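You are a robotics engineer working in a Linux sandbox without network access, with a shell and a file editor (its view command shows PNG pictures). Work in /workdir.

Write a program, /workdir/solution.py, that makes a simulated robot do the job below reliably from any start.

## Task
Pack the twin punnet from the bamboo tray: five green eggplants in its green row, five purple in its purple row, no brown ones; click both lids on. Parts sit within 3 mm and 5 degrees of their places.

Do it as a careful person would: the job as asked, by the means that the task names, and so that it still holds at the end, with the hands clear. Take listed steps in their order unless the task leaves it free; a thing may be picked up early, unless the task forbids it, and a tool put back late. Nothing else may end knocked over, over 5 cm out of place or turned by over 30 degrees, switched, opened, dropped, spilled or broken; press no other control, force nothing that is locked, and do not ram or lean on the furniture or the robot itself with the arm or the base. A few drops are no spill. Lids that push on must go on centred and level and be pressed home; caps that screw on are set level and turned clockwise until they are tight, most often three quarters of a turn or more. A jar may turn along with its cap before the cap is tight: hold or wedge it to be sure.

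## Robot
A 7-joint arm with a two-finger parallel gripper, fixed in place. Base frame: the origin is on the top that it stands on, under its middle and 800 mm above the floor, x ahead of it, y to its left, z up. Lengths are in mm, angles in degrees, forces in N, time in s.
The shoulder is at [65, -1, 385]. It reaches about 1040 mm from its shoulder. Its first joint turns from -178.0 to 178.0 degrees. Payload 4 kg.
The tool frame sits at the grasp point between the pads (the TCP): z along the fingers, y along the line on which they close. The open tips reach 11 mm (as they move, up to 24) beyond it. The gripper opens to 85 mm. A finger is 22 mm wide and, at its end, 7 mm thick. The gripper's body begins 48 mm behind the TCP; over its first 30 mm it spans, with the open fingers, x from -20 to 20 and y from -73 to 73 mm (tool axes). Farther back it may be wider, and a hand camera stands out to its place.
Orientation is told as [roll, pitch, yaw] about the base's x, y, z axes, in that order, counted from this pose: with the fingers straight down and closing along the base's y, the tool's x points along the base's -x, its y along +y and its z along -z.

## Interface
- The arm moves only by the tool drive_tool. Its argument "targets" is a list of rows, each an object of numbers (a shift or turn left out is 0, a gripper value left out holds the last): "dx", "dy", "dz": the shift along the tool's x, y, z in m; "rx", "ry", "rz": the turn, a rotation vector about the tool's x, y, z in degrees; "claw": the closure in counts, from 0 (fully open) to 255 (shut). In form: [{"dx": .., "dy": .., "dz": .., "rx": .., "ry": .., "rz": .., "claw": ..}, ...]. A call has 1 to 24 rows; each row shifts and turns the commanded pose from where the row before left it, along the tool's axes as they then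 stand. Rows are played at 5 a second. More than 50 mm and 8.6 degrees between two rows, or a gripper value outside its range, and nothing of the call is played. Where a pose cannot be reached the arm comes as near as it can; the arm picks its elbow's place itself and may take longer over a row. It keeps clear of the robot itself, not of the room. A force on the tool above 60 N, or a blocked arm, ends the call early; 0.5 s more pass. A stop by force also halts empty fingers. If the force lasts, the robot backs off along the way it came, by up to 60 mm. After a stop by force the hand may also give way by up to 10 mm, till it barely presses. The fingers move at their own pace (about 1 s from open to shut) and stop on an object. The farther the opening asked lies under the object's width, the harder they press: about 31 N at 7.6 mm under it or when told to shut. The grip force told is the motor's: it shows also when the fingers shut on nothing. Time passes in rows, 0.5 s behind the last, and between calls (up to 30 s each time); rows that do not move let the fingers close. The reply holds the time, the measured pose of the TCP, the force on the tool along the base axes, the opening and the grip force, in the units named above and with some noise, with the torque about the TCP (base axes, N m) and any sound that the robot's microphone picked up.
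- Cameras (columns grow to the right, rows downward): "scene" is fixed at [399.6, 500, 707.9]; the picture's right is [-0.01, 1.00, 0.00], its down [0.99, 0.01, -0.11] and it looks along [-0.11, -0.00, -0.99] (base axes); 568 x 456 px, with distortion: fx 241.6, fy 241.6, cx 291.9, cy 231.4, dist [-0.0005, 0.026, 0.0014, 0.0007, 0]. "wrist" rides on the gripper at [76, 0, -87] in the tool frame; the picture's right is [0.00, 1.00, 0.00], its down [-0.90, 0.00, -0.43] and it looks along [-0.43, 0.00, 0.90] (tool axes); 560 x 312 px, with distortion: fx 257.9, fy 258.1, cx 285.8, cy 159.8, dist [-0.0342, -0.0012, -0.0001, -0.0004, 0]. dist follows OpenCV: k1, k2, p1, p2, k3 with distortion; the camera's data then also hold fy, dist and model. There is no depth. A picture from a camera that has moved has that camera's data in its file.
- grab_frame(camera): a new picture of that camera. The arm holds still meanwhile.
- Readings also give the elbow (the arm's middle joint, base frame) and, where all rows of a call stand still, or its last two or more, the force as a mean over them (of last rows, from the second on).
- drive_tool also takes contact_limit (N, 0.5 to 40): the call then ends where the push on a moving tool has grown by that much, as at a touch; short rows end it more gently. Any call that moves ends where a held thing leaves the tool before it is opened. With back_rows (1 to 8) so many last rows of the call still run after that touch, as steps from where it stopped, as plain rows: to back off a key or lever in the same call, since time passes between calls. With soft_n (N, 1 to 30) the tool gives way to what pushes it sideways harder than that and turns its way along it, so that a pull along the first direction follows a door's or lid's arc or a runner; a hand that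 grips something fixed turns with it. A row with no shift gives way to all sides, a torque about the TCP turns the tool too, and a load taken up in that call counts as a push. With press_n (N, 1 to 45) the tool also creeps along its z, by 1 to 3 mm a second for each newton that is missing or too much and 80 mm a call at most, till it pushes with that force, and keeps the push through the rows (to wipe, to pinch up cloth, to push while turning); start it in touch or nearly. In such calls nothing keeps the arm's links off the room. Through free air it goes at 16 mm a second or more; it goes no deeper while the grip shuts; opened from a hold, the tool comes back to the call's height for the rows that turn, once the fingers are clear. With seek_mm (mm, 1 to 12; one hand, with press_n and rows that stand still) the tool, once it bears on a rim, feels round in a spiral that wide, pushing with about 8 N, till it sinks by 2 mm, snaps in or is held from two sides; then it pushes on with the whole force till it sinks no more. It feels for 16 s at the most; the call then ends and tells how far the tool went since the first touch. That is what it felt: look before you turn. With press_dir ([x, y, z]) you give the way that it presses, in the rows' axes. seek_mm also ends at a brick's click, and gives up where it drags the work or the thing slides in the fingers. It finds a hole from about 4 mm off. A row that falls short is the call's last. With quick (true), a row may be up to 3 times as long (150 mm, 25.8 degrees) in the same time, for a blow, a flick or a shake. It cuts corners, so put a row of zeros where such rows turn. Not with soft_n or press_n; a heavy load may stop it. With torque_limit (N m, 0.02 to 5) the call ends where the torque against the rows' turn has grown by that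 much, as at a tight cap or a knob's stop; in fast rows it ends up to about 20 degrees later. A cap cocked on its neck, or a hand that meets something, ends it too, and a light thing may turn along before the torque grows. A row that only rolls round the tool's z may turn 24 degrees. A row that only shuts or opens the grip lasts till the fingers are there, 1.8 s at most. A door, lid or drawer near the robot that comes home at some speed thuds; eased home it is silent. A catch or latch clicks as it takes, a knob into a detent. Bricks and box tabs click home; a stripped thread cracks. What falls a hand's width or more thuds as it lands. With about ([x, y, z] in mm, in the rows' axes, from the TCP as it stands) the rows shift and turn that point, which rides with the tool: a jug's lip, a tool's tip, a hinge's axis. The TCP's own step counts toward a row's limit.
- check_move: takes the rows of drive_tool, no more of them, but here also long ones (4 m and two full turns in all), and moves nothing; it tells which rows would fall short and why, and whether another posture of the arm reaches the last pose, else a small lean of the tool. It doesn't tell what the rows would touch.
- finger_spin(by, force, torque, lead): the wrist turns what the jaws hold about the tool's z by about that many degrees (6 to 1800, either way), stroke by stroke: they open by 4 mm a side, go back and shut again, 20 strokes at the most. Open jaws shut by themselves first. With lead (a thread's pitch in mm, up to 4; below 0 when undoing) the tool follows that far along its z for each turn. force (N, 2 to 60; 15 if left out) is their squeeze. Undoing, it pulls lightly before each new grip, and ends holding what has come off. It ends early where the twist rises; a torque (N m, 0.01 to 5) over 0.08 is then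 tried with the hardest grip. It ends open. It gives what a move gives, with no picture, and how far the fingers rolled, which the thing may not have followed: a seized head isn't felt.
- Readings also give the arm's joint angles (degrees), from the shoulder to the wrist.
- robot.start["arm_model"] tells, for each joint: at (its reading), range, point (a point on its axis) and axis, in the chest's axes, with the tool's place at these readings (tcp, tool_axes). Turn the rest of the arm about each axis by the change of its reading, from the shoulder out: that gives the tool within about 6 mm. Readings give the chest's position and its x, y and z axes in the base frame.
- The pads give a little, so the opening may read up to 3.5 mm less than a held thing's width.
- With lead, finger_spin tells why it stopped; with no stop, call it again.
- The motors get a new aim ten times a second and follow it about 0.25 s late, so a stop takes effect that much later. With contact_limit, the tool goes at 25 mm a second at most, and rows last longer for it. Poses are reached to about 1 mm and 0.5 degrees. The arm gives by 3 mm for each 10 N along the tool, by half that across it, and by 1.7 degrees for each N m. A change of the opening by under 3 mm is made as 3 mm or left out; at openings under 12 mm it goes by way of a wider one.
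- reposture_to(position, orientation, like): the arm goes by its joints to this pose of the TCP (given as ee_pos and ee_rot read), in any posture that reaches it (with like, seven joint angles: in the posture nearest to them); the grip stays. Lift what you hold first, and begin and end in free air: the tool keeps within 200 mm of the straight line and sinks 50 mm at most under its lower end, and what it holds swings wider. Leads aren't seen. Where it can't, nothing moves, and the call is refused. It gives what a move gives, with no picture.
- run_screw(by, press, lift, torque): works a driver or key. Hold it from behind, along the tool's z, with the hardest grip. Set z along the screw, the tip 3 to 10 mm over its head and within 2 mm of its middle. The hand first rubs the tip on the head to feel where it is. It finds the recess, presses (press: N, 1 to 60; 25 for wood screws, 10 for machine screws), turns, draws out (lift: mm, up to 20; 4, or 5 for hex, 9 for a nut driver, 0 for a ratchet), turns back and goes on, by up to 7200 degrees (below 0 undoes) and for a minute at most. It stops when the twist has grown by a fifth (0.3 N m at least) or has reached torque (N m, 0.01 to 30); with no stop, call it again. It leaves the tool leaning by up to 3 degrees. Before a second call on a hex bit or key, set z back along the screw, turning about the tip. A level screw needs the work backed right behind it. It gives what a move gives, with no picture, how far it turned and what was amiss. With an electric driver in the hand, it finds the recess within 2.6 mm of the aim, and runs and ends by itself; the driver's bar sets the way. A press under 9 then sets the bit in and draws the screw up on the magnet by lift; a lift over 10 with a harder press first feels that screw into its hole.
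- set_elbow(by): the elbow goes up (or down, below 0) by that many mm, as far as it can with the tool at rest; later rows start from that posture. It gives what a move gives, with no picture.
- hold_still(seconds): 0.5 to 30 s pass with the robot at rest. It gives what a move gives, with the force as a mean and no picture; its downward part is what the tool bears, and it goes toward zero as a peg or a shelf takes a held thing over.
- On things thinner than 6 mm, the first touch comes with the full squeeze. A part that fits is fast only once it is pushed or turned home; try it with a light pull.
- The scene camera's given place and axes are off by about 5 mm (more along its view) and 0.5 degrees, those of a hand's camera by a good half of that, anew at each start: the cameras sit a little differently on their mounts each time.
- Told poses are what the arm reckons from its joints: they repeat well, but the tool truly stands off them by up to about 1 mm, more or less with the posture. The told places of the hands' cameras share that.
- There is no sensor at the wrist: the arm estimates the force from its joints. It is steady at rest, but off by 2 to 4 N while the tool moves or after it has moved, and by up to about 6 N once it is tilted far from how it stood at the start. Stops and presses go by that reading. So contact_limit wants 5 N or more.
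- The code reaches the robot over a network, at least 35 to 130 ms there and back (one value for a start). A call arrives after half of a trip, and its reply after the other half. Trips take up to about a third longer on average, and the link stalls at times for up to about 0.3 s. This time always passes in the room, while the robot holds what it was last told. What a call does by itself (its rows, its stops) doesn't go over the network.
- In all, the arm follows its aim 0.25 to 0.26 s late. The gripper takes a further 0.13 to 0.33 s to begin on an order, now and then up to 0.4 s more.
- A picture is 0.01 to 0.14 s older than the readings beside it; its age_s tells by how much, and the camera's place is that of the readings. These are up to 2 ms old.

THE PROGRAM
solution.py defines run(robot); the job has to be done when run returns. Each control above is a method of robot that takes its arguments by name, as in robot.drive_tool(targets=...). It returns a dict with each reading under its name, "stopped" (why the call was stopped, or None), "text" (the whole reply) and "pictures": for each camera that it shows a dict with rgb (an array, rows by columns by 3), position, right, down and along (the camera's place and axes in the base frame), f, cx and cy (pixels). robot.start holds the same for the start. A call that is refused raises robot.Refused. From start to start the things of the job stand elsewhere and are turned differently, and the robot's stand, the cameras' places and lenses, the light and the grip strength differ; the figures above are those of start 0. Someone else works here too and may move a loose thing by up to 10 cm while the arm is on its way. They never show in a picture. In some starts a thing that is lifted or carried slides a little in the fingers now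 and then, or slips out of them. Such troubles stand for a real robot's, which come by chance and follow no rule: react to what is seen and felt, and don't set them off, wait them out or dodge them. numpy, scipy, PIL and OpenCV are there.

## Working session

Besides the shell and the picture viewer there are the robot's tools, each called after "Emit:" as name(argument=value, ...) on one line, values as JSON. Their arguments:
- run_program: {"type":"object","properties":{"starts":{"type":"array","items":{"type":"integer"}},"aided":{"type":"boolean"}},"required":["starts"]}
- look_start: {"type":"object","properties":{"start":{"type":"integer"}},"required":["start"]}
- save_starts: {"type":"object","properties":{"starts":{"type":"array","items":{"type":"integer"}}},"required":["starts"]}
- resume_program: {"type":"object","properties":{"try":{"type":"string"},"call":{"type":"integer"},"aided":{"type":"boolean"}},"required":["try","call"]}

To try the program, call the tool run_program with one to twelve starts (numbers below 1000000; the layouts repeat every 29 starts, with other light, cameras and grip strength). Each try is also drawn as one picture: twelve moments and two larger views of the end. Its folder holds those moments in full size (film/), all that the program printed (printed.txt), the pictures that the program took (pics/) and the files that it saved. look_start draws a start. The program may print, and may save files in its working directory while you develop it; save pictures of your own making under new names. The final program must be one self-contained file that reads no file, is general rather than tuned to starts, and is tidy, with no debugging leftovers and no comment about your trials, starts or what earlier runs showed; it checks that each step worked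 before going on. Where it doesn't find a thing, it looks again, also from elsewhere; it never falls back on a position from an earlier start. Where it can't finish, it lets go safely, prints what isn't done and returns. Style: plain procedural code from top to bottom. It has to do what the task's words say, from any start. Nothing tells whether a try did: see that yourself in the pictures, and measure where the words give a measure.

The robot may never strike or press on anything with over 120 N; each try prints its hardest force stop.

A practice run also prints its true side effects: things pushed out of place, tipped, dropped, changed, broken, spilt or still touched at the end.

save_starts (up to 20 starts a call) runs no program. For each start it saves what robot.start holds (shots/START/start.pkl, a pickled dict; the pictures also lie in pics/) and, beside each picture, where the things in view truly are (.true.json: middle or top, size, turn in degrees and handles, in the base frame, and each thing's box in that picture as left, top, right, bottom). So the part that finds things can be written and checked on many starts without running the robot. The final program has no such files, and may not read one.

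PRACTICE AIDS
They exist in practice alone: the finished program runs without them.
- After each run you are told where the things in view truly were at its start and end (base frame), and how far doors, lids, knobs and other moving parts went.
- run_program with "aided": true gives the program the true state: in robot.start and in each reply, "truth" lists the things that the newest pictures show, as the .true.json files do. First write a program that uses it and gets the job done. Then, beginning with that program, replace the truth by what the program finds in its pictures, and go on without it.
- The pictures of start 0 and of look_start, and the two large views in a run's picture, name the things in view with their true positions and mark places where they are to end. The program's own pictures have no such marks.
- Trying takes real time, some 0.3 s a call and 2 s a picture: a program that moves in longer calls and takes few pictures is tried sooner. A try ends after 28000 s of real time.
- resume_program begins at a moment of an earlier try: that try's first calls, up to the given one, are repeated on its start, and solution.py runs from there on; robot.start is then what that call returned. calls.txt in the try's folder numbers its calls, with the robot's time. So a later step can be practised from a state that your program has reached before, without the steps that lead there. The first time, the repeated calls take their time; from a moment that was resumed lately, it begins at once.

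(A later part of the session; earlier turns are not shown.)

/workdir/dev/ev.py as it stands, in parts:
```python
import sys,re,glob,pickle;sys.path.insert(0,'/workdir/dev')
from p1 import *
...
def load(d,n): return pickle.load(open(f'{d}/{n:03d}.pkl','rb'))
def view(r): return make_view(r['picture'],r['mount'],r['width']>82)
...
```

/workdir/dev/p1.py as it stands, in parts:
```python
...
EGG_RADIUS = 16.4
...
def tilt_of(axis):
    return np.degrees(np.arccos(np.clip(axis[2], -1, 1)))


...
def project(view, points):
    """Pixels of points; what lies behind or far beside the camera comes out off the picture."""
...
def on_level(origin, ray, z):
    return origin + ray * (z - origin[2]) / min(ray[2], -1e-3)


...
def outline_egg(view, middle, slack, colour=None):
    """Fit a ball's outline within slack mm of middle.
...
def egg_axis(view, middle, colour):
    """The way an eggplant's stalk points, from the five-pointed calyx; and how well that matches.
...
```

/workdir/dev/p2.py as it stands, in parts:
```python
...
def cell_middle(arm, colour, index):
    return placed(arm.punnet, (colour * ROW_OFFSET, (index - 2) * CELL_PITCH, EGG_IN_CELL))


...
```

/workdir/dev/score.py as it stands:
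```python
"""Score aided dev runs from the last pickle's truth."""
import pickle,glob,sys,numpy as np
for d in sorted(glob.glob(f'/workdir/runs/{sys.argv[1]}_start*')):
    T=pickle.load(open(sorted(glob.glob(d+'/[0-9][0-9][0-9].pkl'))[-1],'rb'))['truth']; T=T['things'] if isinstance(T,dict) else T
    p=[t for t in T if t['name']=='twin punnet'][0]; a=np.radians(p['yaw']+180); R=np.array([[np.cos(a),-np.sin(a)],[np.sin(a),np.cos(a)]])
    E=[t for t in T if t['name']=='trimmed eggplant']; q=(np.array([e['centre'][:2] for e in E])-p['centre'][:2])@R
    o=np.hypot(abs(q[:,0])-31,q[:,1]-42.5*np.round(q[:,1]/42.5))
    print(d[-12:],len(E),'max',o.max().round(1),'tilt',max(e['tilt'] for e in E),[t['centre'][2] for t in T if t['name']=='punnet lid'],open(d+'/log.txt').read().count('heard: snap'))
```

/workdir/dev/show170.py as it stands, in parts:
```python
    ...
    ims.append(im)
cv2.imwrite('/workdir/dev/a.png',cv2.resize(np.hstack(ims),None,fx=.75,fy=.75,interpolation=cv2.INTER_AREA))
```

Emit:
run_program(starts=[209,120,160,182,191,205], aided=true)

```text
start 209: the program ran to its end; ended at 686 s after 591 calls; force stops 0; side effects: none; picture: runs/046_start209/film.png
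truly, at the start (base frame, mm): trimmed eggplant middle [503.0, 592.0, 24.0], turned 7.0 degrees; trimmed eggplant middle [461.0, 556.0, 24.0], turned 147.0 degrees; trimmed eggplant middle [418.0, 518.0, 24.0], turned -27.0 degrees; trimmed eggplant middle [500.0, 512.0, 24.0], turned 42.0 degrees; trimmed eggplant middle [456.0, 474.0, 24.0], turned 34.0 degrees; trimmed eggplant middle [585.0, 503.0, 24.0], turned -108.0 degrees; trimmed eggplant middle [540.0, 467.0, 24.0], turned -54.0 degrees; trimmed eggplant middle [494.0, 425.0, 24.0], turned 119.0 degrees; trimmed eggplant middle [575.0, 423.0, 24.0], turned -168.0 degrees; trimmed eggplant middle [533.0, 385.0, 24.0], turned -142.0 degrees; punnet lid middle [293.0, 235.0, 21.0], turned -134.0 degrees; punnet lid middle [245.0, 107.0, 21.0], turned -139.0 degrees; twin punnet middle [379.0, 332.0, 18.0], turned -135.0 degrees; bamboo tray middle [519.0, 488.0, 8.0], turned -139.0 degrees; spoiled eggplant middle [545.0, 549.0, 24.0], turned 140.0 degrees; spoiled eggplant middle [620.0, 459.0, 24.0], turned 169.0 degrees
truly, at the end (base frame, mm): trimmed eggplant middle [342.0, 415.0, 31.0], turned 89.0 degrees; trimmed eggplant middle [329.0, 347.0, 31.0], turned 147.0 degrees; trimmed eggplant middle [431.0, 325.0, 31.0], turned -28.0 degrees; trimmed eggplant middle [358.0, 311.0, 31.0], turned 42.0 degrees; trimmed eggplant middle [462.0, 296.0, 31.0], turned 33.0 degrees; trimmed eggplant middle [298.0, 371.0, 31.0], turned -17.0 degrees; trimmed eggplant middle [371.0, 385.0, 31.0], turned -55.0 degrees; trimmed eggplant middle [386.0, 283.0, 31.0], turned -147.0 degrees; trimmed eggplant middle [401.0, 355.0, 31.0], turned -168.0 degrees; trimmed eggplant middle [416.0, 251.0, 31.0], turned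 -141.0 degrees; punnet lid middle [401.0, 355.0, 39.0], turned -135.0 degrees; punnet lid middle [357.0, 311.0, 39.0], turned -135.0 degrees; twin punnet middle [379.0, 333.0, 18.0], turned -135.0 degrees; bamboo tray middle [519.0, 488.0, 8.0], turned -139.0 degrees; spoiled eggplant middle [620.0, 459.0, 24.0], turned 169.0 degrees; spoiled eggplant middle [545.0, 549.0, 24.0], turned 140.0 degrees
Not done: 1 of the eggplants could not be set straight in their cells.

start 120: the program ran to its end; ended at 641 s after 521 calls; force stops 0; side effects: none; picture: runs/046_start120/film.png
truly, at the start (base frame, mm): trimmed eggplant middle [504.0, 547.0, 24.0], turned 10.0 degrees; trimmed eggplant middle [464.0, 510.0, 24.0], turned 150.0 degrees; trimmed eggplant middle [424.0, 469.0, 24.0], turned -25.0 degrees; trimmed eggplant middle [506.0, 468.0, 24.0], turned 44.0 degrees; trimmed eggplant middle [464.0, 428.0, 24.0], turned 36.0 degrees; trimmed eggplant middle [591.0, 462.0, 24.0], turned -105.0 degrees; trimmed eggplant middle [547.0, 424.0, 24.0], turned -52.0 degrees; trimmed eggplant middle [503.0, 381.0, 24.0], turned 122.0 degrees; trimmed eggplant middle [584.0, 382.0, 24.0], turned -165.0 degrees; trimmed eggplant middle [544.0, 343.0, 24.0], turned -139.0 degrees; punnet lid middle [273.0, 255.0, 21.0], turned -131.0 degrees; punnet lid middle [219.0, 152.0, 21.0], turned -133.0 degrees
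truly, at the end (base frame, mm): trimmed eggplant middle [341.0, 415.0, 31.0], turned 10.0 degrees; trimmed eggplant middle [356.0, 311.0, 31.0], turned 150.0 degrees; trimmed eggplant middle [431.0, 324.0, 31.0], turned -25.0 degrees; trimmed eggplant middle [328.0, 341.0, 31.0], turned 44.0 degrees; trimmed eggplant middle [461.0, 295.0, 31.0], turned 28.0 degrees; trimmed eggplant middle [296.0, 372.0, 31.0], turned -105.0 degrees; trimmed eggplant middle [372.0, 385.0, 31.0], turned -51.0 degrees; trimmed eggplant middle [417.0, 251.0, 31.0], turned 121.0 degrees; trimmed eggplant middle [401.0, 356.0, 31.0], turned -165.0 degrees; trimmed eggplant middle [387.0, 282.0, 31.0], turned -139.0 degrees; punnet lid middle [401.0, 355.0, 39.0], turned -135.0 degrees; punnet lid middle [357.0, 311.0, 39.0], turned 45.0 degrees; twin punnet middle [379.0, 333.0, 18.0], turned -135.0 degrees; bamboo tray middle [526.0, 444.0, 8.0], turned -136.0 degrees; spoiled eggplant middle [549.0, 507.0, 24.0], turned 143.0 degrees; spoiled eggplant middle [627.0, 420.0, 24.0], turned 172.0 degrees
truly, parts that move: dial scale cradle slides from -2 (shut) to 16 (open) mm: -0 at the start, -0 to -0 on the way, -0 at the end

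start 160: the program ran to its end; ended at 818 s after 682 calls; force stops 0; side effects: none; picture: runs/046_start160/film.png
truly, at the start (base frame, mm): trimmed eggplant middle [527.0, 545.0, 24.0], turned 11.0 degrees; trimmed eggplant middle [487.0, 506.0, 24.0], turned 151.0 degrees; trimmed eggplant middle [448.0, 465.0, 24.0], turned -23.0 degrees; trimmed eggplant middle [530.0, 465.0, 24.0], turned 46.0 degrees; trimmed eggplant middle [489.0, 424.0, 24.0], turned 38.0 degrees; trimmed eggplant middle [616.0, 462.0, 24.0], turned -103.0 degrees; trimmed eggplant middle [573.0, 423.0, 24.0], turned -50.0 degrees; trimmed eggplant middle [530.0, 378.0, 24.0], turned 124.0 degrees; trimmed eggplant middle [611.0, 382.0, 24.0], turned -164.0 degrees; trimmed eggplant middle [571.0, 341.0, 24.0], turned -137.0 degrees; punnet lid middle [296.0, 227.0, 21.0], turned -137.0 degrees; punnet lid middle [213.0, 180.0, 21.0], turned -135.0 degrees; twin punnet middle [379.0, 332.0, 18.0], turned -135.0 degrees
truly, at the end (base frame, mm): trimmed eggplant middle [341.0, 416.0, 31.0], turned 97.0 degrees; trimmed eggplant middle [358.0, 318.0, 31.0], turned 153.0 degrees; trimmed eggplant middle [460.0, 295.0, 31.0], turned -23.0 degrees; trimmed eggplant middle [326.0, 341.0, 31.0], turned 35.0 degrees; trimmed eggplant middle [430.0, 325.0, 31.0], turned 37.0 degrees; trimmed eggplant middle [299.0, 374.0, 31.0], turned -9.0 degrees; trimmed eggplant middle [371.0, 386.0, 31.0], turned -50.0 degrees; trimmed eggplant middle [417.0, 252.0, 31.0], turned 123.0 degrees; trimmed eggplant middle [400.0, 355.0, 31.0], turned -99.0 degrees; trimmed eggplant middle [386.0, 283.0, 31.0], turned -137.0 degrees; punnet lid middle [401.0, 355.0, 39.0],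 turned -135.0 degrees; punnet lid middle [357.0, 311.0, 39.0], turned 45.0 degrees; twin punnet middle [379.0, 333.0, 18.0], turned -135.0 degrees; bamboo tray middle [551.0, 442.0, 8.0], turned -135.0 degrees; spoiled eggplant middle [572.0, 505.0, 24.0], turned 144.0 degrees; spoiled eggplant middle [653.0, 421.0, 24.0], turned 173.0 degrees
truly, parts that move: scale needle turns from -60 (shut) to 410 (open) degrees: -0 at the start, -0 to -0 on the way, -0 at the end
Not done: 2 of the eggplants could not be set straight in their cells.

start 182: the program ran to its end; ended at 1512 s after 1264 calls; force stops 0; side effects: none; picture: runs/046_start182/film.png
truly, at the start (base frame, mm): trimmed eggplant middle [810.0, 99.0, 24.0], turned -40.0 degrees; trimmed eggplant middle [756.0, 106.0, 24.0], turned 100.0 degrees; trimmed eggplant middle [699.0, 110.0, 24.0], turned -74.0 degrees; trimmed eggplant middle [751.0, 47.0, 24.0], turned -5.0 degrees; trimmed eggplant middle [693.0, 53.0, 24.0], turned -14.0 degrees; trimmed eggplant middle [801.0, -22.0, 24.0], turned -155.0 degrees; trimmed eggplant middle [744.0, -13.0, 24.0], turned -101.0 degrees; trimmed eggplant middle [683.0, -8.0, 24.0], turned 72.0 degrees; trimmed eggplant middle [736.0, -69.0, 24.0], turned 145.0 degrees; trimmed eggplant middle [680.0, -63.0, 24.0], turned 171.0 degrees; punnet lid middle [434.0, 15.0, 21.0], turned 179.0 degrees; punnet lid middle [303.0, 42.0, 21.0], turned 154.0 degrees; twin punnet middle [553.0, 17.0, 18.0], turned -180.0 degrees; bamboo tray middle [745.0, 16.0, 8.0], turned 174.0 degrees; spoiled eggplant middle [808.0, 39.0, 24.0], turned 93.0 degrees; spoiled eggplant middle [793.0, -77.0, 24.0], turned 122.0 degrees
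truly, at the end (base frame, mm): trimmed eggplant middle [585.0, 59.0, 31.0], turned 32.0 degrees; trimmed eggplant middle [522.0, 59.0, 31.0], turned 89.0 degrees; trimmed eggplant middle [587.0, -27.0, 31.0], turned -74.0 degrees; trimmed eggplant middle [523.0, 16.0, 31.0], turned 56.0 degrees; trimmed eggplant middle [585.0, -68.0, 31.0], turned -25.0 degrees; trimmed eggplant middle [522.0, 101.0, 31.0], turned -59.0 degrees; trimmed eggplant middle [586.0, 100.0, 27.0], turned 153.0 degrees; trimmed eggplant middle [528.0, -27.0, 31.0], turned 72.0 degrees; trimmed eggplant middle [582.0, 16.0, 31.0], turned 144.0 degrees; trimmed eggplant middle [520.0, -68.0, 31.0], turned 176.0 degrees; punnet lid middle [585.0, 18.0, 39.0], turned 180.0 degrees; punnet lid middle [523.0, 18.0, 39.0], turned 0.0 degrees; twin punnet middle [554.0, 18.0, 18.0], turned -180.0 degrees; bamboo tray middle [745.0, 16.0, 8.0], turned 174.0 degrees; spoiled eggplant middle [808.0, 39.0, 24.0], turned 93.0 degrees; spoiled eggplant middle [793.0, -77.0, 24.0], turned 122.0 degrees
truly, parts that move: dial scale cradle slides from -2 (shut) to 16 (open) mm: -0 at the start, -0 to -0 on the way, -0 at the end
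Not done: 2 of the eggplants could not be set straight in their cells.

start 191: the program ran to its end; ended at 694 s after 576 calls; force stops 0; side effects: none; picture: runs/046_start191/film.png
truly, at the start (base frame, mm): trimmed eggplant middle [494.0, 526.0, 24.0], turned 11.0 degrees; trimmed eggplant middle [454.0, 488.0, 24.0], turned 150.0 degrees; trimmed eggplant middle [414.0, 448.0, 24.0], turned -24.0 degrees; trimmed eggplant middle [496.0, 447.0, 24.0], turned 45.0 degrees; trimmed eggplant middle [455.0, 407.0, 24.0], turned 37.0 degrees; trimmed eggplant middle [582.0, 442.0, 24.0], turned -104.0 degrees; trimmed eggplant middle [538.0, 404.0, 24.0], turned -51.0 degrees; trimmed eggplant middle [495.0, 360.0, 24.0], turned 123.0 degrees; trimmed eggplant middle [576.0, 362.0, 24.0], turned -164.0 degrees; trimmed eggplant middle [536.0, 322.0, 24.0], turned -138.0 degrees; punnet lid middle [259.0, 211.0, 21.0], turned -139.0 degrees; punnet lid middle [206.0, 86.0, 21.0], turned -112.0 degrees; twin punnet middle [344.0, 297.0, 18.0], turned -135.0 degrees
truly, at the end (base frame, mm): trimmed eggplant middle [305.0, 378.0, 31.0], turned 11.0 degrees; trimmed eggplant middle [322.0, 276.0, 31.0], turned 150.0 degrees; trimmed eggplant middle [396.0, 288.0, 31.0], turned -24.0 degrees; trimmed eggplant middle [292.0, 306.0, 31.0], turned 45.0 degrees; trimmed eggplant middle [426.0, 259.0, 31.0], turned -78.0 degrees; trimmed eggplant middle [261.0, 336.0, 31.0], turned -105.0 degrees; trimmed eggplant middle [335.0, 350.0, 31.0], turned -52.0 degrees; trimmed eggplant middle [382.0, 215.0, 31.0], turned 122.0 degrees; trimmed eggplant middle [365.0, 320.0, 31.0], turned -164.0 degrees; trimmed eggplant middle [351.0, 245.0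, 31.0], turned -139.0 degrees; punnet lid middle [366.0, 318.0, 39.0], turned -135.0 degrees; punnet lid middle [322.0, 275.0, 39.0], turned 45.0 degrees; twin punnet middle [344.0, 296.0, 18.0], turned -135.0 degrees; bamboo tray middle [516.0, 424.0, 8.0], turned -136.0 degrees; spoiled eggplant middle [539.0, 486.0, 24.0], turned 144.0 degrees; spoiled eggplant middle [619.0, 401.0, 24.0], turned 173.0 degrees
truly, parts that move: scale needle turns from -60 (shut) to 410 (open) degrees: -0 at the start, -0 to -0 on the way, -0 at the end; dial scale cradle slides from -2 (shut) to 16 (open) mm: -0 at the start, -0 to -0 on the way, -0 at the end

start 205: the program ran to its end; ended at 714 s after 537 calls; force stops 0; side effects: none; picture: runs/046_start205/film.png
truly, at the start (base frame, mm): trimmed eggplant middle [767.0, 55.0, 24.0], turned -39.0 degrees; trimmed eggplant middle [712.0, 61.0, 24.0], turned 101.0 degrees; trimmed eggplant middle [655.0, 64.0, 24.0], turned -74.0 degrees; trimmed eggplant middle [708.0, 2.0, 24.0], turned -5.0 degrees; trimmed eggplant middle [650.0, 7.0, 24.0], turned -13.0 degrees; trimmed eggplant middle [760.0, -66.0, 24.0], turned -154.0 degrees; trimmed eggplant middle [703.0, -58.0, 24.0], turned -101.0 degrees; trimmed eggplant middle [641.0, -54.0, 24.0], turned 73.0 degrees; trimmed eggplant middle [695.0, -114.0, 24.0], turned 146.0 degrees; trimmed eggplant middle [639.0, -109.0, 24.0], turned 172.0 degrees; punnet lid middle [372.0, -58.0, 21.0], turned 180.0 degrees; punnet lid middle [273.0, -47.0, 21.0], turned 174.0 degrees; twin punnet middle [503.0, -33.0, 18.0], turned 180.0 degrees; bamboo tray middle [703.0, -29.0, 8.0], turned 175.0 degrees; spoiled eggplant middle [766.0, -5.0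, 24.0], turned 94.0 degrees
truly, at the end (base frame, mm): trimmed eggplant middle [535.0, 51.0, 31.0], turned -39.0 degrees; trimmed eggplant middle [473.0, 10.0, 31.0], turned 101.0 degrees; trimmed eggplant middle [534.0, -77.0, 31.0], turned -74.0 degrees; trimmed eggplant middle [473.0, -33.0, 31.0], turned -4.0 degrees; trimmed eggplant middle [534.0, -119.0, 31.0], turned -12.0 degrees; trimmed eggplant middle [472.0, 51.0, 31.0], turned -154.0 degrees; trimmed eggplant middle [535.0, 8.0, 31.0], turned -102.0 degrees; trimmed eggplant middle [472.0, -117.0, 31.0], turned 122.0 degrees; trimmed eggplant middle [533.0, -34.0, 31.0], turned 146.0 degrees; trimmed eggplant middle [472.0, -75.0, 31.0], turned 169.0 degrees; punnet lid middle [533.0, -33.0, 39.0], turned -180.0 degrees; punnet lid middle [471.0, -33.0, 39.0], turned 0.0 degrees; twin punnet middle [502.0, -33.0, 18.0], turned 180.0 degrees; bamboo tray middle [703.0, -29.0, 8.0], turned 175.0 degrees; spoiled eggplant middle [753.0, -121.0, 24.0], turned 123.0 degrees; spoiled eggplant middle [766.0, -5.0, 24.0], turned 94.0 degrees
truly, parts that move: dial scale cradle slides from -2 (shut) to 16 (open) mm: -0 at the start, -0 to -0 on the way, -0 at the end
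```

```bash
cd /workdir && python3 dev/score.py 046; awk '/== recheck/{f=1} f' runs/046_start209/log.txt | grep -v "^  move.*None J" | grep -v "^  pic" | cut -c1-130 | head -40; echo; grep -E "^(==|!!|egg|row)" runs/046_start182/log.txt | cut -c1-70 | awk '/^egg/{n++; if(n%3) next} {print}' | head -120
```

```text
046_start120 10 max 1.3 tilt 3 [39.0, 39.0] 2
046_start160 10 max 7.0 tilt 16 [39.0, 39.0] 2
046_start182 10 max 5.6 tilt 129 [39.0, 39.0] 2
046_start191 10 max 2.3 tilt 3 [39.0, 39.0] 2
046_start205 10 max 2.5 tilt 3 [39.0, 39.0] 2
046_start209 10 max 6.2 tilt 16 [39.0, 39.0] 2
== recheck
egg 0.75 [-0.7 -0. ] 3.09 0.92
egg 0.56 [0.9 0.7] 3.32 0.95
egg 0.78 [ 0.7 -1.4] 5.16 0.95
egg 0.47 [4.6 0.1] 21.28 0.93
egg 0.56 [5.8 2.1] 8.87 0.88
  sink 51.19 [330.  346.6  76.6] 47.10 [-0.6 -1.   3. ] 1 stopped in row 3: the force on the tool changed by as much a
egg 0.47 [5.8 3.5] 9.23 0.91
egg 0.44 [5.3 1.4] 17.02 0.94
  sink 52.40 [331.6 345.7  77.6] 47.10 [-2.2 -0.2  3.2] 1 stopped in row 3: the force on the tool changed by as much a
egg 0.57 [6.3 3. ] 7.61 0.88
egg 0.61 [6.4 2.6] 7.71 0.89
  sink 51.00 [328.7 346.3  75. ] 47.10 [-0.5  0.1  1.9] 1 stopped in row 3: the force on the tool changed by as much a
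egg 0.56 [5.7 4. ] 9.16 0.92
egg 0.44 [5.2 1. ] 17.02 0.93
  sink 52.40 [331.7 346.   77.7] 47.10 [-2.5 -0.1  3.1] 1 stopped in row 3: the force on the tool changed by as much a
egg 0.46 [-4.6  3.3] 59.56 0.91
egg 0.50 [5.7 2.2] 13.62 0.93
  sink 52.04 [330.3 346.7  77.4] 47.10 [-1.4 -0.7  2.5] 1 stopped in row 4: the force on the tool changed by as much a
egg 0.57 [6.5 2.6] 7.56 0.88
egg 0.49 [ 1.1 -2.5] 43.39 0.92
  sink 53.35 [329.3 341.2  74.6] 47.10 [-2.3 -1.3  1.5] 1 stopped in row 4: the force on the tool changed by as much a
egg 0.57 [6.3 2.4] 7.72 0.87
egg 0.53 [6.3 2.2] 7.80 0.88
  sink 51.00 [328.8 346.6  74.8] 47.10 [-0.8  0.3  1.3] 1 stopped in row 4: the force on the tool changed by as much a
egg 0.46 [5.5 3.7] 10.75 0.93
egg 0.60 [5.8 1.6] 13.17 0.92
  sink 52.04 [331.3 347.2  77.7] 47.10 [-1.7 -1.5  2.1] 1 stopped in row 3: the force on the tool changed by as much a
egg 0.53 [6.3 3.2] 8.13 0.88
egg 0.38 [ 1.3 -2.3] 44.12 0.92
  sink 53.29 [330.  343.2  77.1] 47.10 [-3.8 -0.3  1.9] 1 stopped in row 4: the force on the tool changed by as much a
egg 0.57 [6.4 2.8] 7.11 0.88
egg 0.56 [6.3 3.3] 7.63 0.89
  sink 51.00 [330.  348.3  78.5] 47.70 [-2.8 -1.   1.6] 1 stopped in row 4: the force on the tool changed by as much a
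egg 0.56 [5.5 2.1] 14.15 0.93
egg 0.67 [ 1.4 -0.6] 3.41 0.95
row -1 []
lid on row None
stickers [[-106.0, -29.0, 41.0]]
== lid -1 [324.1 236.8  41. ] (-90, 0, 0)

== egg -1 [679.5 -64.6  23. ] to [522.3 -68.7  30. ]
== egg -1 [682.3  -8.6  23. ] to [522.3 -26.2  30. ]
== egg 1 [692.9  52.2  23. ] to [584.3 -68.6  30. ]
egg 0.82 [ 0.6 -0.9] 5.75 0.93
== egg 1 [698.7 109.1  23. ] to [584.3 -26.1  30. ]
egg 0.89 [ 0.3 -0.9] 2.50 0.91
== egg 1 [736.3 -70.   23. ] to [584.3  16.4  30. ]
== egg 1 [744.5 -14.1  23. ] to [584.3  58.9  30. ]
!! injected egg 2 9
!! egg lost
!! egg failed
egg 0.86 [ 1.4 -0.9] 5.57 0.92
egg 0.42 [ 2.6 -0.1] 124.06 0.59
row 1 [3, 4]
== egg -1 [750.7  46.1  23. ] to [522.3  16.3  30. ]
== egg -1 [755.4 104.7  23. ] to [522.3  58.8  30. ]
egg 0.62 [0.3 3.5] 3.57 0.94
egg 0.65 [ 0.8 -2.6] 3.88 0.95
== egg -1 [801.8 -23.2  23. ] to [522.2 101.3  30. ]
== egg 1 [810.   98.1  23. ] to [584.3  58.9  30. ]
egg 0.90 [ 0.4 -0.6] 4.22 0.86
== egg 1 [673.5 -20.6  23. ] to [584.2 101.4  30. ]
egg 0.88 [-0.9 -4.1] 49.27 0.86
egg 0.99 [-1.9 -2.2] 125.58 0.58
egg 1.00 [ 1.4 -3. ] 138.03 0.63
egg 0.79 [1.3 3. ] 58.23 0.90
egg 0.76 [-1.4 -3.2] 58.43 0.87
egg 0.94 [-0.6 -2.5] 139.01 0.64
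egg 1.00 [-3.3 -2. ] 121.96 0.60
egg 0.75 [-1.3 -1.1] 2.19 0.92
egg 0.57 [ 3.8 -1.1] 9.20 0.93
egg 0.58 [-1.3 -2.1] 3.39 0.93
egg 0.74 [ 6.1 -3. ] 9.89 0.88
egg 0.72 [-0.1  3.7] 2.53 0.93
egg 0.72 [-2.4 -1.5] 3.32 0.91
egg 0.62 [-2.1  0.7] 14.39 0.94
egg 0.61 [-0.9 -0.7] 3.09 0.91
egg 0.68 [ 0.1 -1.2] 4.08 0.94
row -1 []
egg 0.81 [ 2.1 -1.5] 5.99 0.92
egg 0.88 [ 0.2 -0.5] 2.41 0.90
egg 0.96 [ 4.2 -3.3] 17.15 0.89
egg 1.00 [ 0.9 -1. ] 138.84 0.63
egg 0.99 [ 2.  -0.7] 139.30 0.62
egg 0.85 [0.3 2.6] 57.29 0.90
egg 0.94 [-0.4 -0.7] 54.72 0.90
egg 0.99 [-1.3 -0.4] 139.50 0.64
egg 0.99 [-1.1 -1.3] 139.00 0.64
egg 0.92 [-0.3 -1.6] 53.05 0.89
row 1 []
== lid 1 [433.3  14.4  41. ] (-90, 0, 0)
== lid -1 [303.   41.9  41. ] (-90, 0, 24)
== lid -1 [448.1 -14.3  41. ] (-90, 0, 0)
!! injected lid 1 4
!! lid lost
== tipped [403.3   8.3  41. ] [ 1. -0. -0.]
== recheck
egg 0.64 [ 6.4 -0.1] 9.86 0.89
egg 0.58 [6.7 0. ] 11.19 0.88
egg 0.49 [ 3.8 -0.2] 18.41 0.95
egg 0.62 [ 6.  -0.3] 12.62 0.91
egg 0.56 [5.5 0.5] 10.74 0.89
egg 0.50 [ 4.2 -0.1] 18.63 0.94
egg 0.47 [5.3 0.2] 11.31 0.90
egg 0.83 [ 0.1 -1.3] 4.17 0.92
egg 0.53 [-0.1  4.8] 11.39 0.90
egg 0.78 [ 0.4 -1.8] 2.93 0.92
row -1 []
== lid -1 [403.8   7.1  41. ] (-90, 0, 0)
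```

```bash
cd /workdir && awk '/== egg 1 .673/{f=1} /row -1/{if(f) exit} f' runs/046_start182/log.txt | grep -E "^(egg|gripped|held|!!|  pic|  sink)" | sed -E 's/call [0-9]+ //; s/stopped in row.*/STOP/' | cut -c1-100 | head -110
```

```text
  pic 79 []
  pic 80 [('ant', [672.0, -21.0, 20.0], 102.0, 129)]
  sink 44.00 [673.3 -19.   43.9] 48.00 [-3.1 -0.3  0.7] 0 
gripped [673.8 -18.5  23. ] [673.4 -19.   44.1] 31.60 10.60
  pic 81 [('ant', [672.0, -21.0, 20.0], 102.0, 129)]
held
  pic 82 [('ant', [582.0, 99.0, 37.0], 102.0, 129)]
  sink 48.10 [584.2 100.8  50.8] 31.60 [-1.4  1.8  2.5] 0 STOP
  sink 50.80 [584.2 100.8  50.8] 31.60 [-1.3  1.8  2.3] 0 
  pic 83 [('ant', [585.0, 58.0, 31.0], 42.0, 3)]
egg 1.00 [ 0.4 -1.5] 119.83 0.68
  sink 51.00 [585.1 100.8  50.5] 45.60 [-1.9  1.   2.5] 0 
gripped [585.  100.7  30. ] [585.1 100.9  50.4] 31.60 11.40
  pic 84 [('ant', [584.0, 98.0, 27.0], 103.0, 129)]
held
  pic 85 [('ant', [583.0, 99.0, 37.0], 103.0, 129)]
  sink 47.40 [584.6 102.   50.3] 31.60 [-0.8  1.1  1.5] 0 STOP
  sink 50.30 [584.6 101.9  50.3] 31.60 [-0.8  1.2  1.3] 0 
  pic 86 [('ant', [585.0, 58.0, 31.0], 42.0, 3)]
egg 1.00 [ 0.6 -0.4] 139.99 0.66
  sink 53.11 [582.3  97.7  52.4] 46.00 [-0.5  0.6  0.8] 0 
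gripped [585.2 101.6  30. ] [582.2  97.7  52.5] 31.60 11.20
  pic 87 [('ant', [584.0, 99.0, 27.0], 102.0, 129)]
held
  pic 88 [('ant', [584.0, 97.0, 40.0], -156.0, 76)]
  sink 44.42 [582.7 115.7  47.7] 31.60 [-0.7 -1.4  4.5] 0 STOP
  sink 47.70 [582.7 115.7  47.7] 31.60 [-0.6 -1.3  4.3] 0 
  pic 89 [('ant', [585.0, 58.0, 31.0], 42.0, 3)]
egg 0.88 [-0.9 -4.1] 49.27 0.86
  pic 90 [('ant', [585.0, 58.0, 31.0], 42.0, 3)]
egg 0.85 [-0.9 -4.1] 49.31 0.86
  sink 52.50 [583.6 101.5  53. ] 48.80 [-0.2 -0.5  1.7] 0 
gripped [583.5  98.3  30. ] [583.6 101.6  52.9] 31.60 11.20
  pic 91 [('ant', [584.0, 95.0, 30.0], -163.0, 82)]
held
  pic 92 [('ant', [585.0, 99.0, 37.0], 139.0, 131)]
  sink 44.58 [585.7  86.   51.7] 31.60 [-1.6  2.2  2.1] 0 STOP
  sink 51.70 [585.7  85.9  51.7] 31.60 [-1.7  2.4  2.1] 0 
  pic 93 [('ant', [585.0, 58.0, 31.0], 42.0, 3)]
egg 1.00 [-1.8 -2.2] 115.46 0.56
  pic 94 [('ant', [585.0, 58.0, 31.0], 42.0, 3)]
egg 0.99 [-1.9 -2.2] 125.58 0.58
  sink 54.79 [579.6  96.3  54.2] 45.60 [-2.4  1.6  0.5] 0 
gripped [582.7 100.2  30. ] [579.6  96.3  54.2] 31.20 10.30
  pic 95 [('ant', [583.0, 98.0, 27.0], 137.0, 131)]
held
  pic 96 []
  sink 44.88 [586.2 118.4  48.4] 31.20 [-0.3 -0.8  1.1] 0 STOP
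  sink 48.40 [586.4 118.3  48.5] 31.20 [-2.5  0.3  1.3] 0 
  pic 97 [('ant', [585.0, 58.0, 31.0], 42.0, 3)]
egg 0.79 [0.4 3.2] 58.09 0.91
  pic 98 [('ant', [585.0, 58.0, 31.0], 42.0, 3)]
egg 0.78 [0.3 3.1] 58.51 0.91
  sink 54.58 [587.7 109.3  54.8] 48.40 [-1.9 -0.6  1.8] 0 
gripped [584.8 105.7  30. ] [587.8 109.3  54.7] 31.20 10.40
  pic 99 [('ant', [584.0, 101.0, 30.0], -162.0, 71)]
held
  pic 100 [('ant', [584.0, 98.0, 37.0], 147.0, 122)]
  sink 44.97 [582.   83.6  49.4] 31.20 [-0.3  3.   0.9] 0 STOP
  sink 49.40 [581.9  83.7  49.4] 31.20 [-0.4  3.2  0.2] 0 
  pic 101 [('ant', [588.0, 54.0, 31.0], 43.0, 16)]
egg 1.00 [ 1.4 -3. ] 138.03 0.63
  pic 102 [('ant', [588.0, 54.0, 31.0], 43.0, 16)]
egg 0.99 [ 1.4 -3. ] 138.86 0.63
  sink 54.36 [583.3  95.5  53.7] 46.00 [-0.5  1.2  1.2] 0 
gripped [585.9  99.1  30. ] [583.3  95.4  53.9] 31.60 10.40
  pic 103 [('ant', [587.0, 96.0, 27.0], 144.0, 129)]
held
  pic 104 []
  sink 44.63 [587.5 118.3  53.3] 31.60 [-0.8 -0.8  0. ] 0 STOP
  sink 53.30 [587.4 118.3  53.2] 31.60 [-0.8 -0.8  0.1] 0 
  pic 105 [('ant', [589.0, 54.0, 31.0], 42.0, 16)]
egg 0.81 [1.4 3. ] 57.80 0.89
  pic 106 [('ant', [589.0, 54.0, 31.0], 42.0, 16)]
egg 0.79 [1.3 3. ] 58.23 0.90
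  sink 55.20 [588.2 108.6  54.7] 48.80 [-0.5  0.9  3.9] 0 
gripped [585.7 105.   30. ] [588.  108.5  54.8] 31.20 9.70
  pic 107 [('ant', [585.0, 101.0, 30.0], -152.0, 71)]
held
  pic 108 [('ant', [583.0, 99.0, 37.0], 139.0, 121)]
  sink 44.64 [578.9  83.6  53.3] 31.20 [-1.5  1.1  3.4] 0 STOP
  sink 53.30 [578.9  83.6  53.3] 31.20 [-1.4  1.4  3.4] 0 
  pic 109 [('ant', [588.0, 54.0, 31.0], 42.0, 16)]
egg 0.94 [-0.   1.2] 131.26 0.73
  pic 110 [('ant', [588.0, 54.0, 31.0], 42.0, 16)]
egg 0.99 [-0.   1.1] 130.80 0.72
  sink 54.03 [581.   99.4  54.1] 48.40 [-1.4  1.4 -0.8] 0 
gripped [584.3 103.2  30. ] [580.9  99.3  54. ] 31.60 12.30
  pic 111 [('ant', [584.0, 100.0, 28.0], 152.0, 114)]
held
  pic 112 [('ant', [584.0, 98.0, 41.0], -152.0, 64)]
  sink 45.21 [585.1 117.9  48.1] 31.60 [ 0.1 -0.8  3. ] 0 STOP
  sink 48.10 [585.2 117.9  48.2] 31.60 [ 0.3 -0.9  3.1] 0 
  pic 113 [('ant', [589.0, 54.0, 31.0], 42.0, 16)]
egg 0.76 [-1.4 -3.2] 58.43 0.87
  pic 114 [('ant', [589.0, 54.0, 31.0], 42.0, 16)]
egg 0.78 [-1.4 -3.4] 59.16 0.86
  sink 55.68 [586.  103.2  54.9] 48.80 [ 0.7 -0.7  2.9] 0 
gripped [583.   99.1  30. ] [586.1 103.3  55. ] 31.20 9.80
  pic 115 [('ant', [584.0, 95.0, 30.0], -143.0, 71)]
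held
  pic 116 [('ant', [584.0, 99.0, 37.0], 133.0, 120)]
  sink 45.34 [578.   85.1  52.8] 31.20 [-1.7  0.   0.8] 0 STOP
  sink 52.80 [577.9  85.1  52.8] 31.20 [-1.9  0.   0.5] 0 
  pic 117 [('ant', [589.0, 54.0, 31.0], 42.0, 16)]
egg 0.96 [-0.6 -2.5] 139.47 0.64
  pic 118 [('ant', [589.0, 54.0, 31.0], 42.0, 16)]
egg 0.94 [-0.6 -2.5] 139.01 0.64
  sink 54.03 [581.1  96.2  54.2] 48.40 [-1.6  0.3  1.7] 0 
gripped [583.6  99.8  30. ] [581.1  96.   54.4] 31.20 9.70
```

```bash
cd /workdir && cat dev/ev.py; cat > dev/eg5.py <<'E'
import sys; sys.path.insert(0,'/workdir/dev')
from ev import *
tiles=[]
for n in (86,89,93,97,101,105,109,113):
    r=load('/workdir/runs/046_start182',n); v=view(r); arm=SimpleNamespace(punnet=r['punnet'])
    cell=cell_middle(arm,1,4); ray,share=outline_egg(v,cell,7); m=on_level(v.place,ray,30); st,match=egg_axis(v,m,1)
    c=project(v,m); k=5; x0,y0=int(c[0])-38,int(c[1])-38
    t=cv2.resize(v.rgb[y0:y0+76,x0:x0+76].astype(np.uint8)[...,::-1],None,fx=k,fy=k,interpolation=cv2.INTER_CUBIC).copy()
    p=(project(v,m+EGG_RADIUS*st)-[x0,y0]+.5)*k
    cv2.circle(t,tuple(int(a) for a in p),6,(0,0,255),2); cv2.putText(t,f'{n} {tilt_of(st):.0f} {match:.2f}',(4,18),0,.6,(0,255,255),2)
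    tiles.append(t)
cv2.imwrite('/workdir/dev/a.png',np.vstack([np.hstack(tiles[:4]),np.hstack(tiles[4:])]))
E
python3 dev/eg5.py
```

```text
import sys,re,glob,pickle;sys.path.insert(0,'/workdir/dev')
from p1 import *
np.set_printoptions(suppress=True,precision=1,linewidth=200)
def things(r):
    T=r['truth']; return T['things'] if isinstance(T,dict) else T
def load(d,n): return pickle.load(open(f'{d}/{n:03d}.pkl','rb'))
def view(r): return make_view(r['picture'],r['mount'],r['width']>82)
def egg_near(r,p): return min([t for t in things(r) if 'egg' in t['name']],key=lambda t:apart(t['centre'],p))
def events(d):
    L=open(d+'/log.txt').read().splitlines();n=None;tag=None;out=[]
    for l in L:
        m=re.match(r'  pic (\d+)',l)
        if m:
            n=int(m[1])
            if tag: out.append((tag,n,None));tag=None
        elif l.startswith('gripped'): tag='grip'
        elif l.startswith('held'): tag='held'
        elif l.startswith('egg '): out.append(('check',n,l))
    return out
if __name__=='__main__':
  A=[]
  for d in sorted(glob.glob(f'/workdir/runs/{sys.argv[1]}_start*')):
    o=d.split('/')[-1];g=None
    for tag,n,l in events(d):
        r=load(d,n);p,R=r['ee']
        if tag=='grip': t=egg_near(r,p);g=(t['centre']-p)@R
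        if tag=='held':
            t=egg_near(r,p);h=(t['centre']-p)@R
            if np.linalg.norm(h-g)>1.8 or t['tilt']>5: o+=f" [slide {n} {h-g} tilt {t['tilt']}]"
        if tag=='check':
            q=p+60*R[:,0];t=egg_near(r,q);P=r['punnet']
            rel=relative(P,t['centre']);cell=np.array([np.sign(rel[0])*31,np.round(rel[1]/42.5)*42.5])
            v=[float(x) for x in re.findall(r'-?[\d.]+',l)]
            e=np.array(v[1:3])-(rel[:2]-cell);A.append(np.r_[np.sign(rel[0]),v[0],e,rel[:2]-cell])
            if np.hypot(*v[1:3])>2.2 or np.linalg.norm(e)>2 or t['tilt']>4: o+=f" ({n}{'GP'[int(rel[0]<0)]} sh{v[0]} seen{np.array(v[1:3])} true{rel[:2]-cell} t{t['tilt']})"
    print(o)
  A=np.array(A);np.set_printoptions(precision=2)
  for c in (1,-1): print(c,A[A[:,0]==c,1:].mean(0),A[A[:,0]==c,1:].std(0),A[A[:,0]==c,1].min())Traceback (most recent call last):
  File "/workdir/dev/eg5.py", line 6, in <module>
    cell=cell_middle(arm,1,4); ray,share=outline_egg(v,cell,7); m=on_level(v.place,ray,30); st,match=egg_axis(v,m,1)
         ^^^^^^^^^^^
NameError: name 'cell_middle' is not defined
```

View /workdir/dev/a.png

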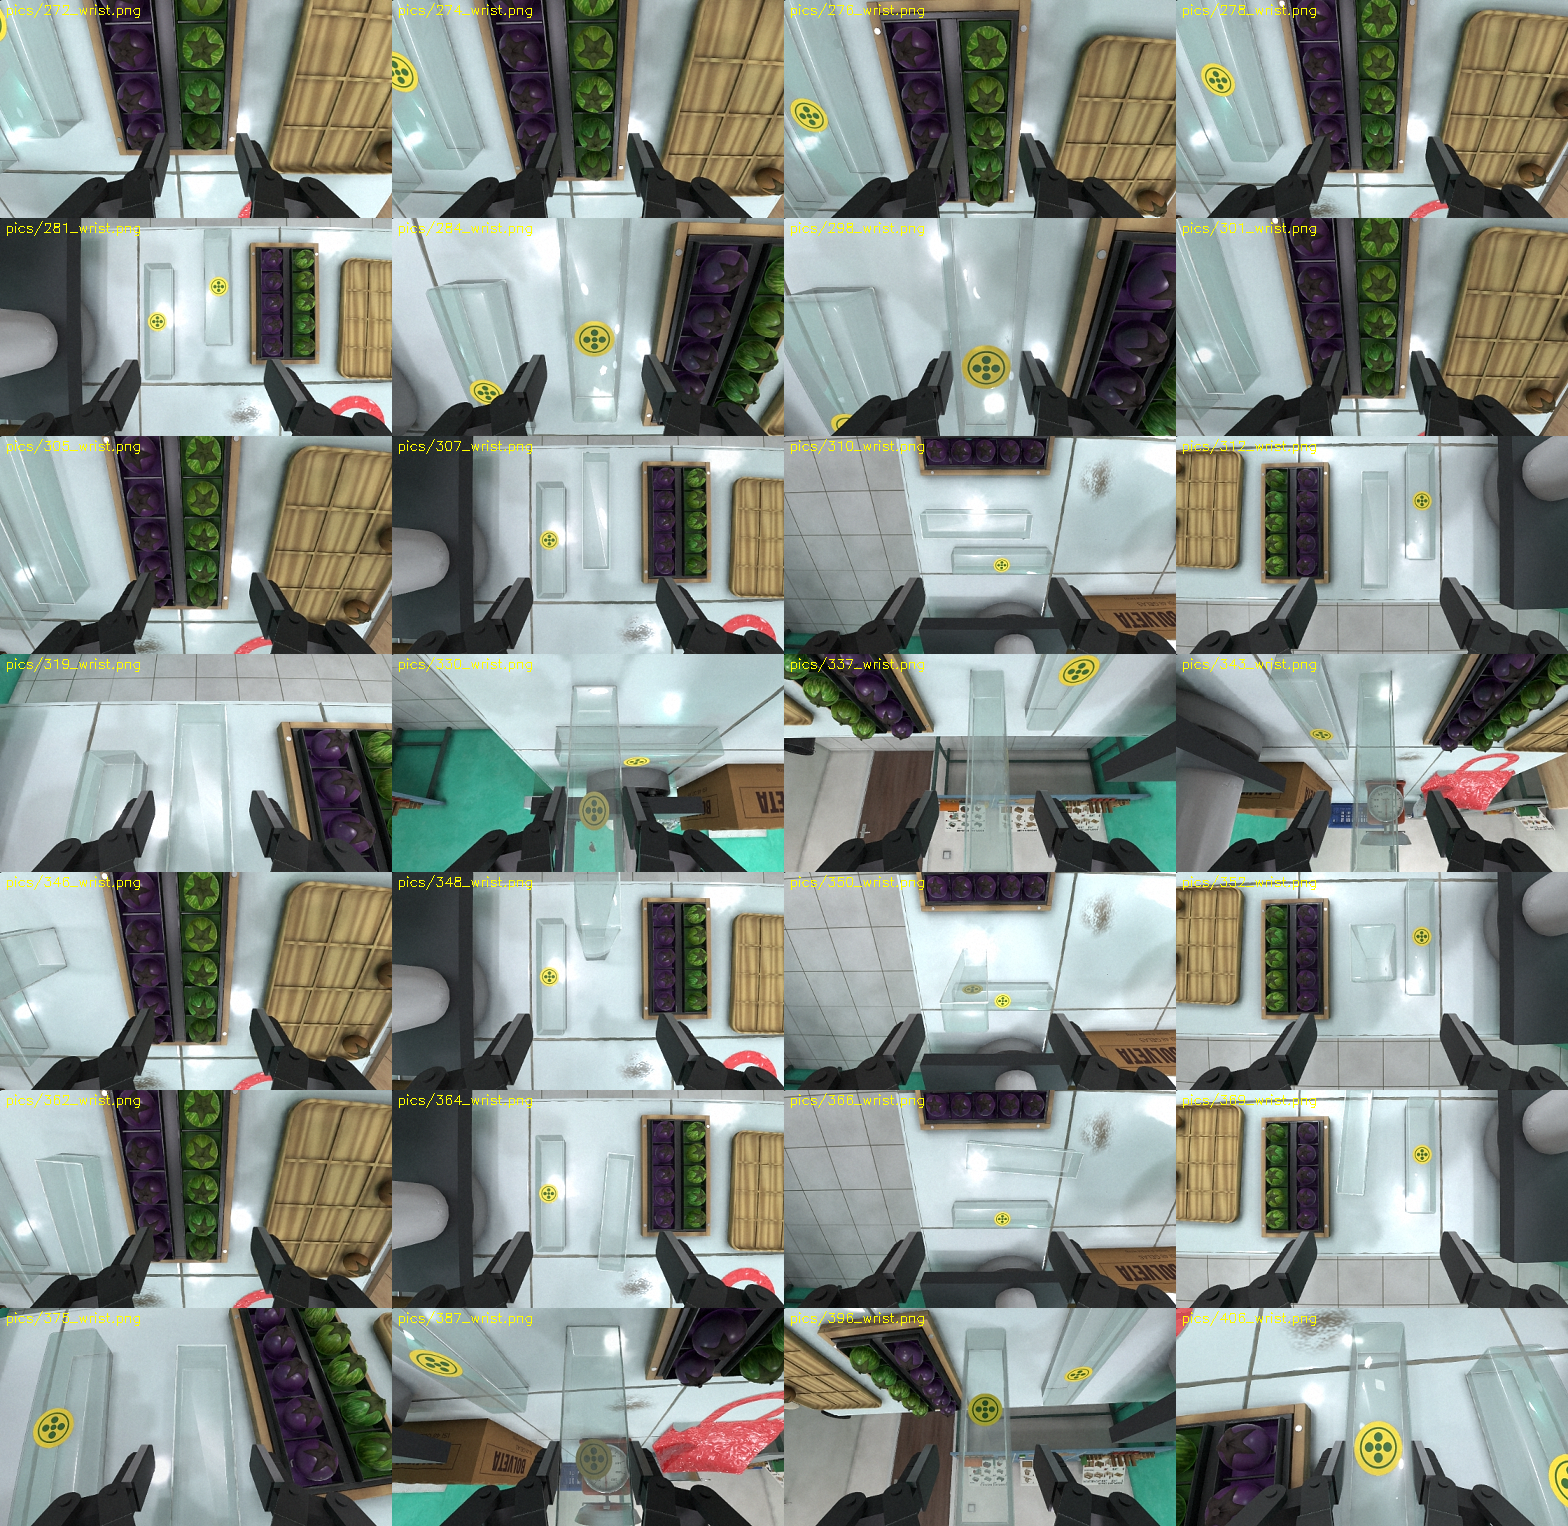

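```bash
cd /workdir && sed -i 's/cell=cell_middle(arm,1,4)/cell=placed(arm.punnet,(31,85,30))/; s#dev/a.png#dev/b.png#' dev/eg5.py && python3 dev/eg5.py && ls -la dev/b.png
```

```text
-rw-r--r-- 1 agent agent 1095302 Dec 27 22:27 dev/b.png
```

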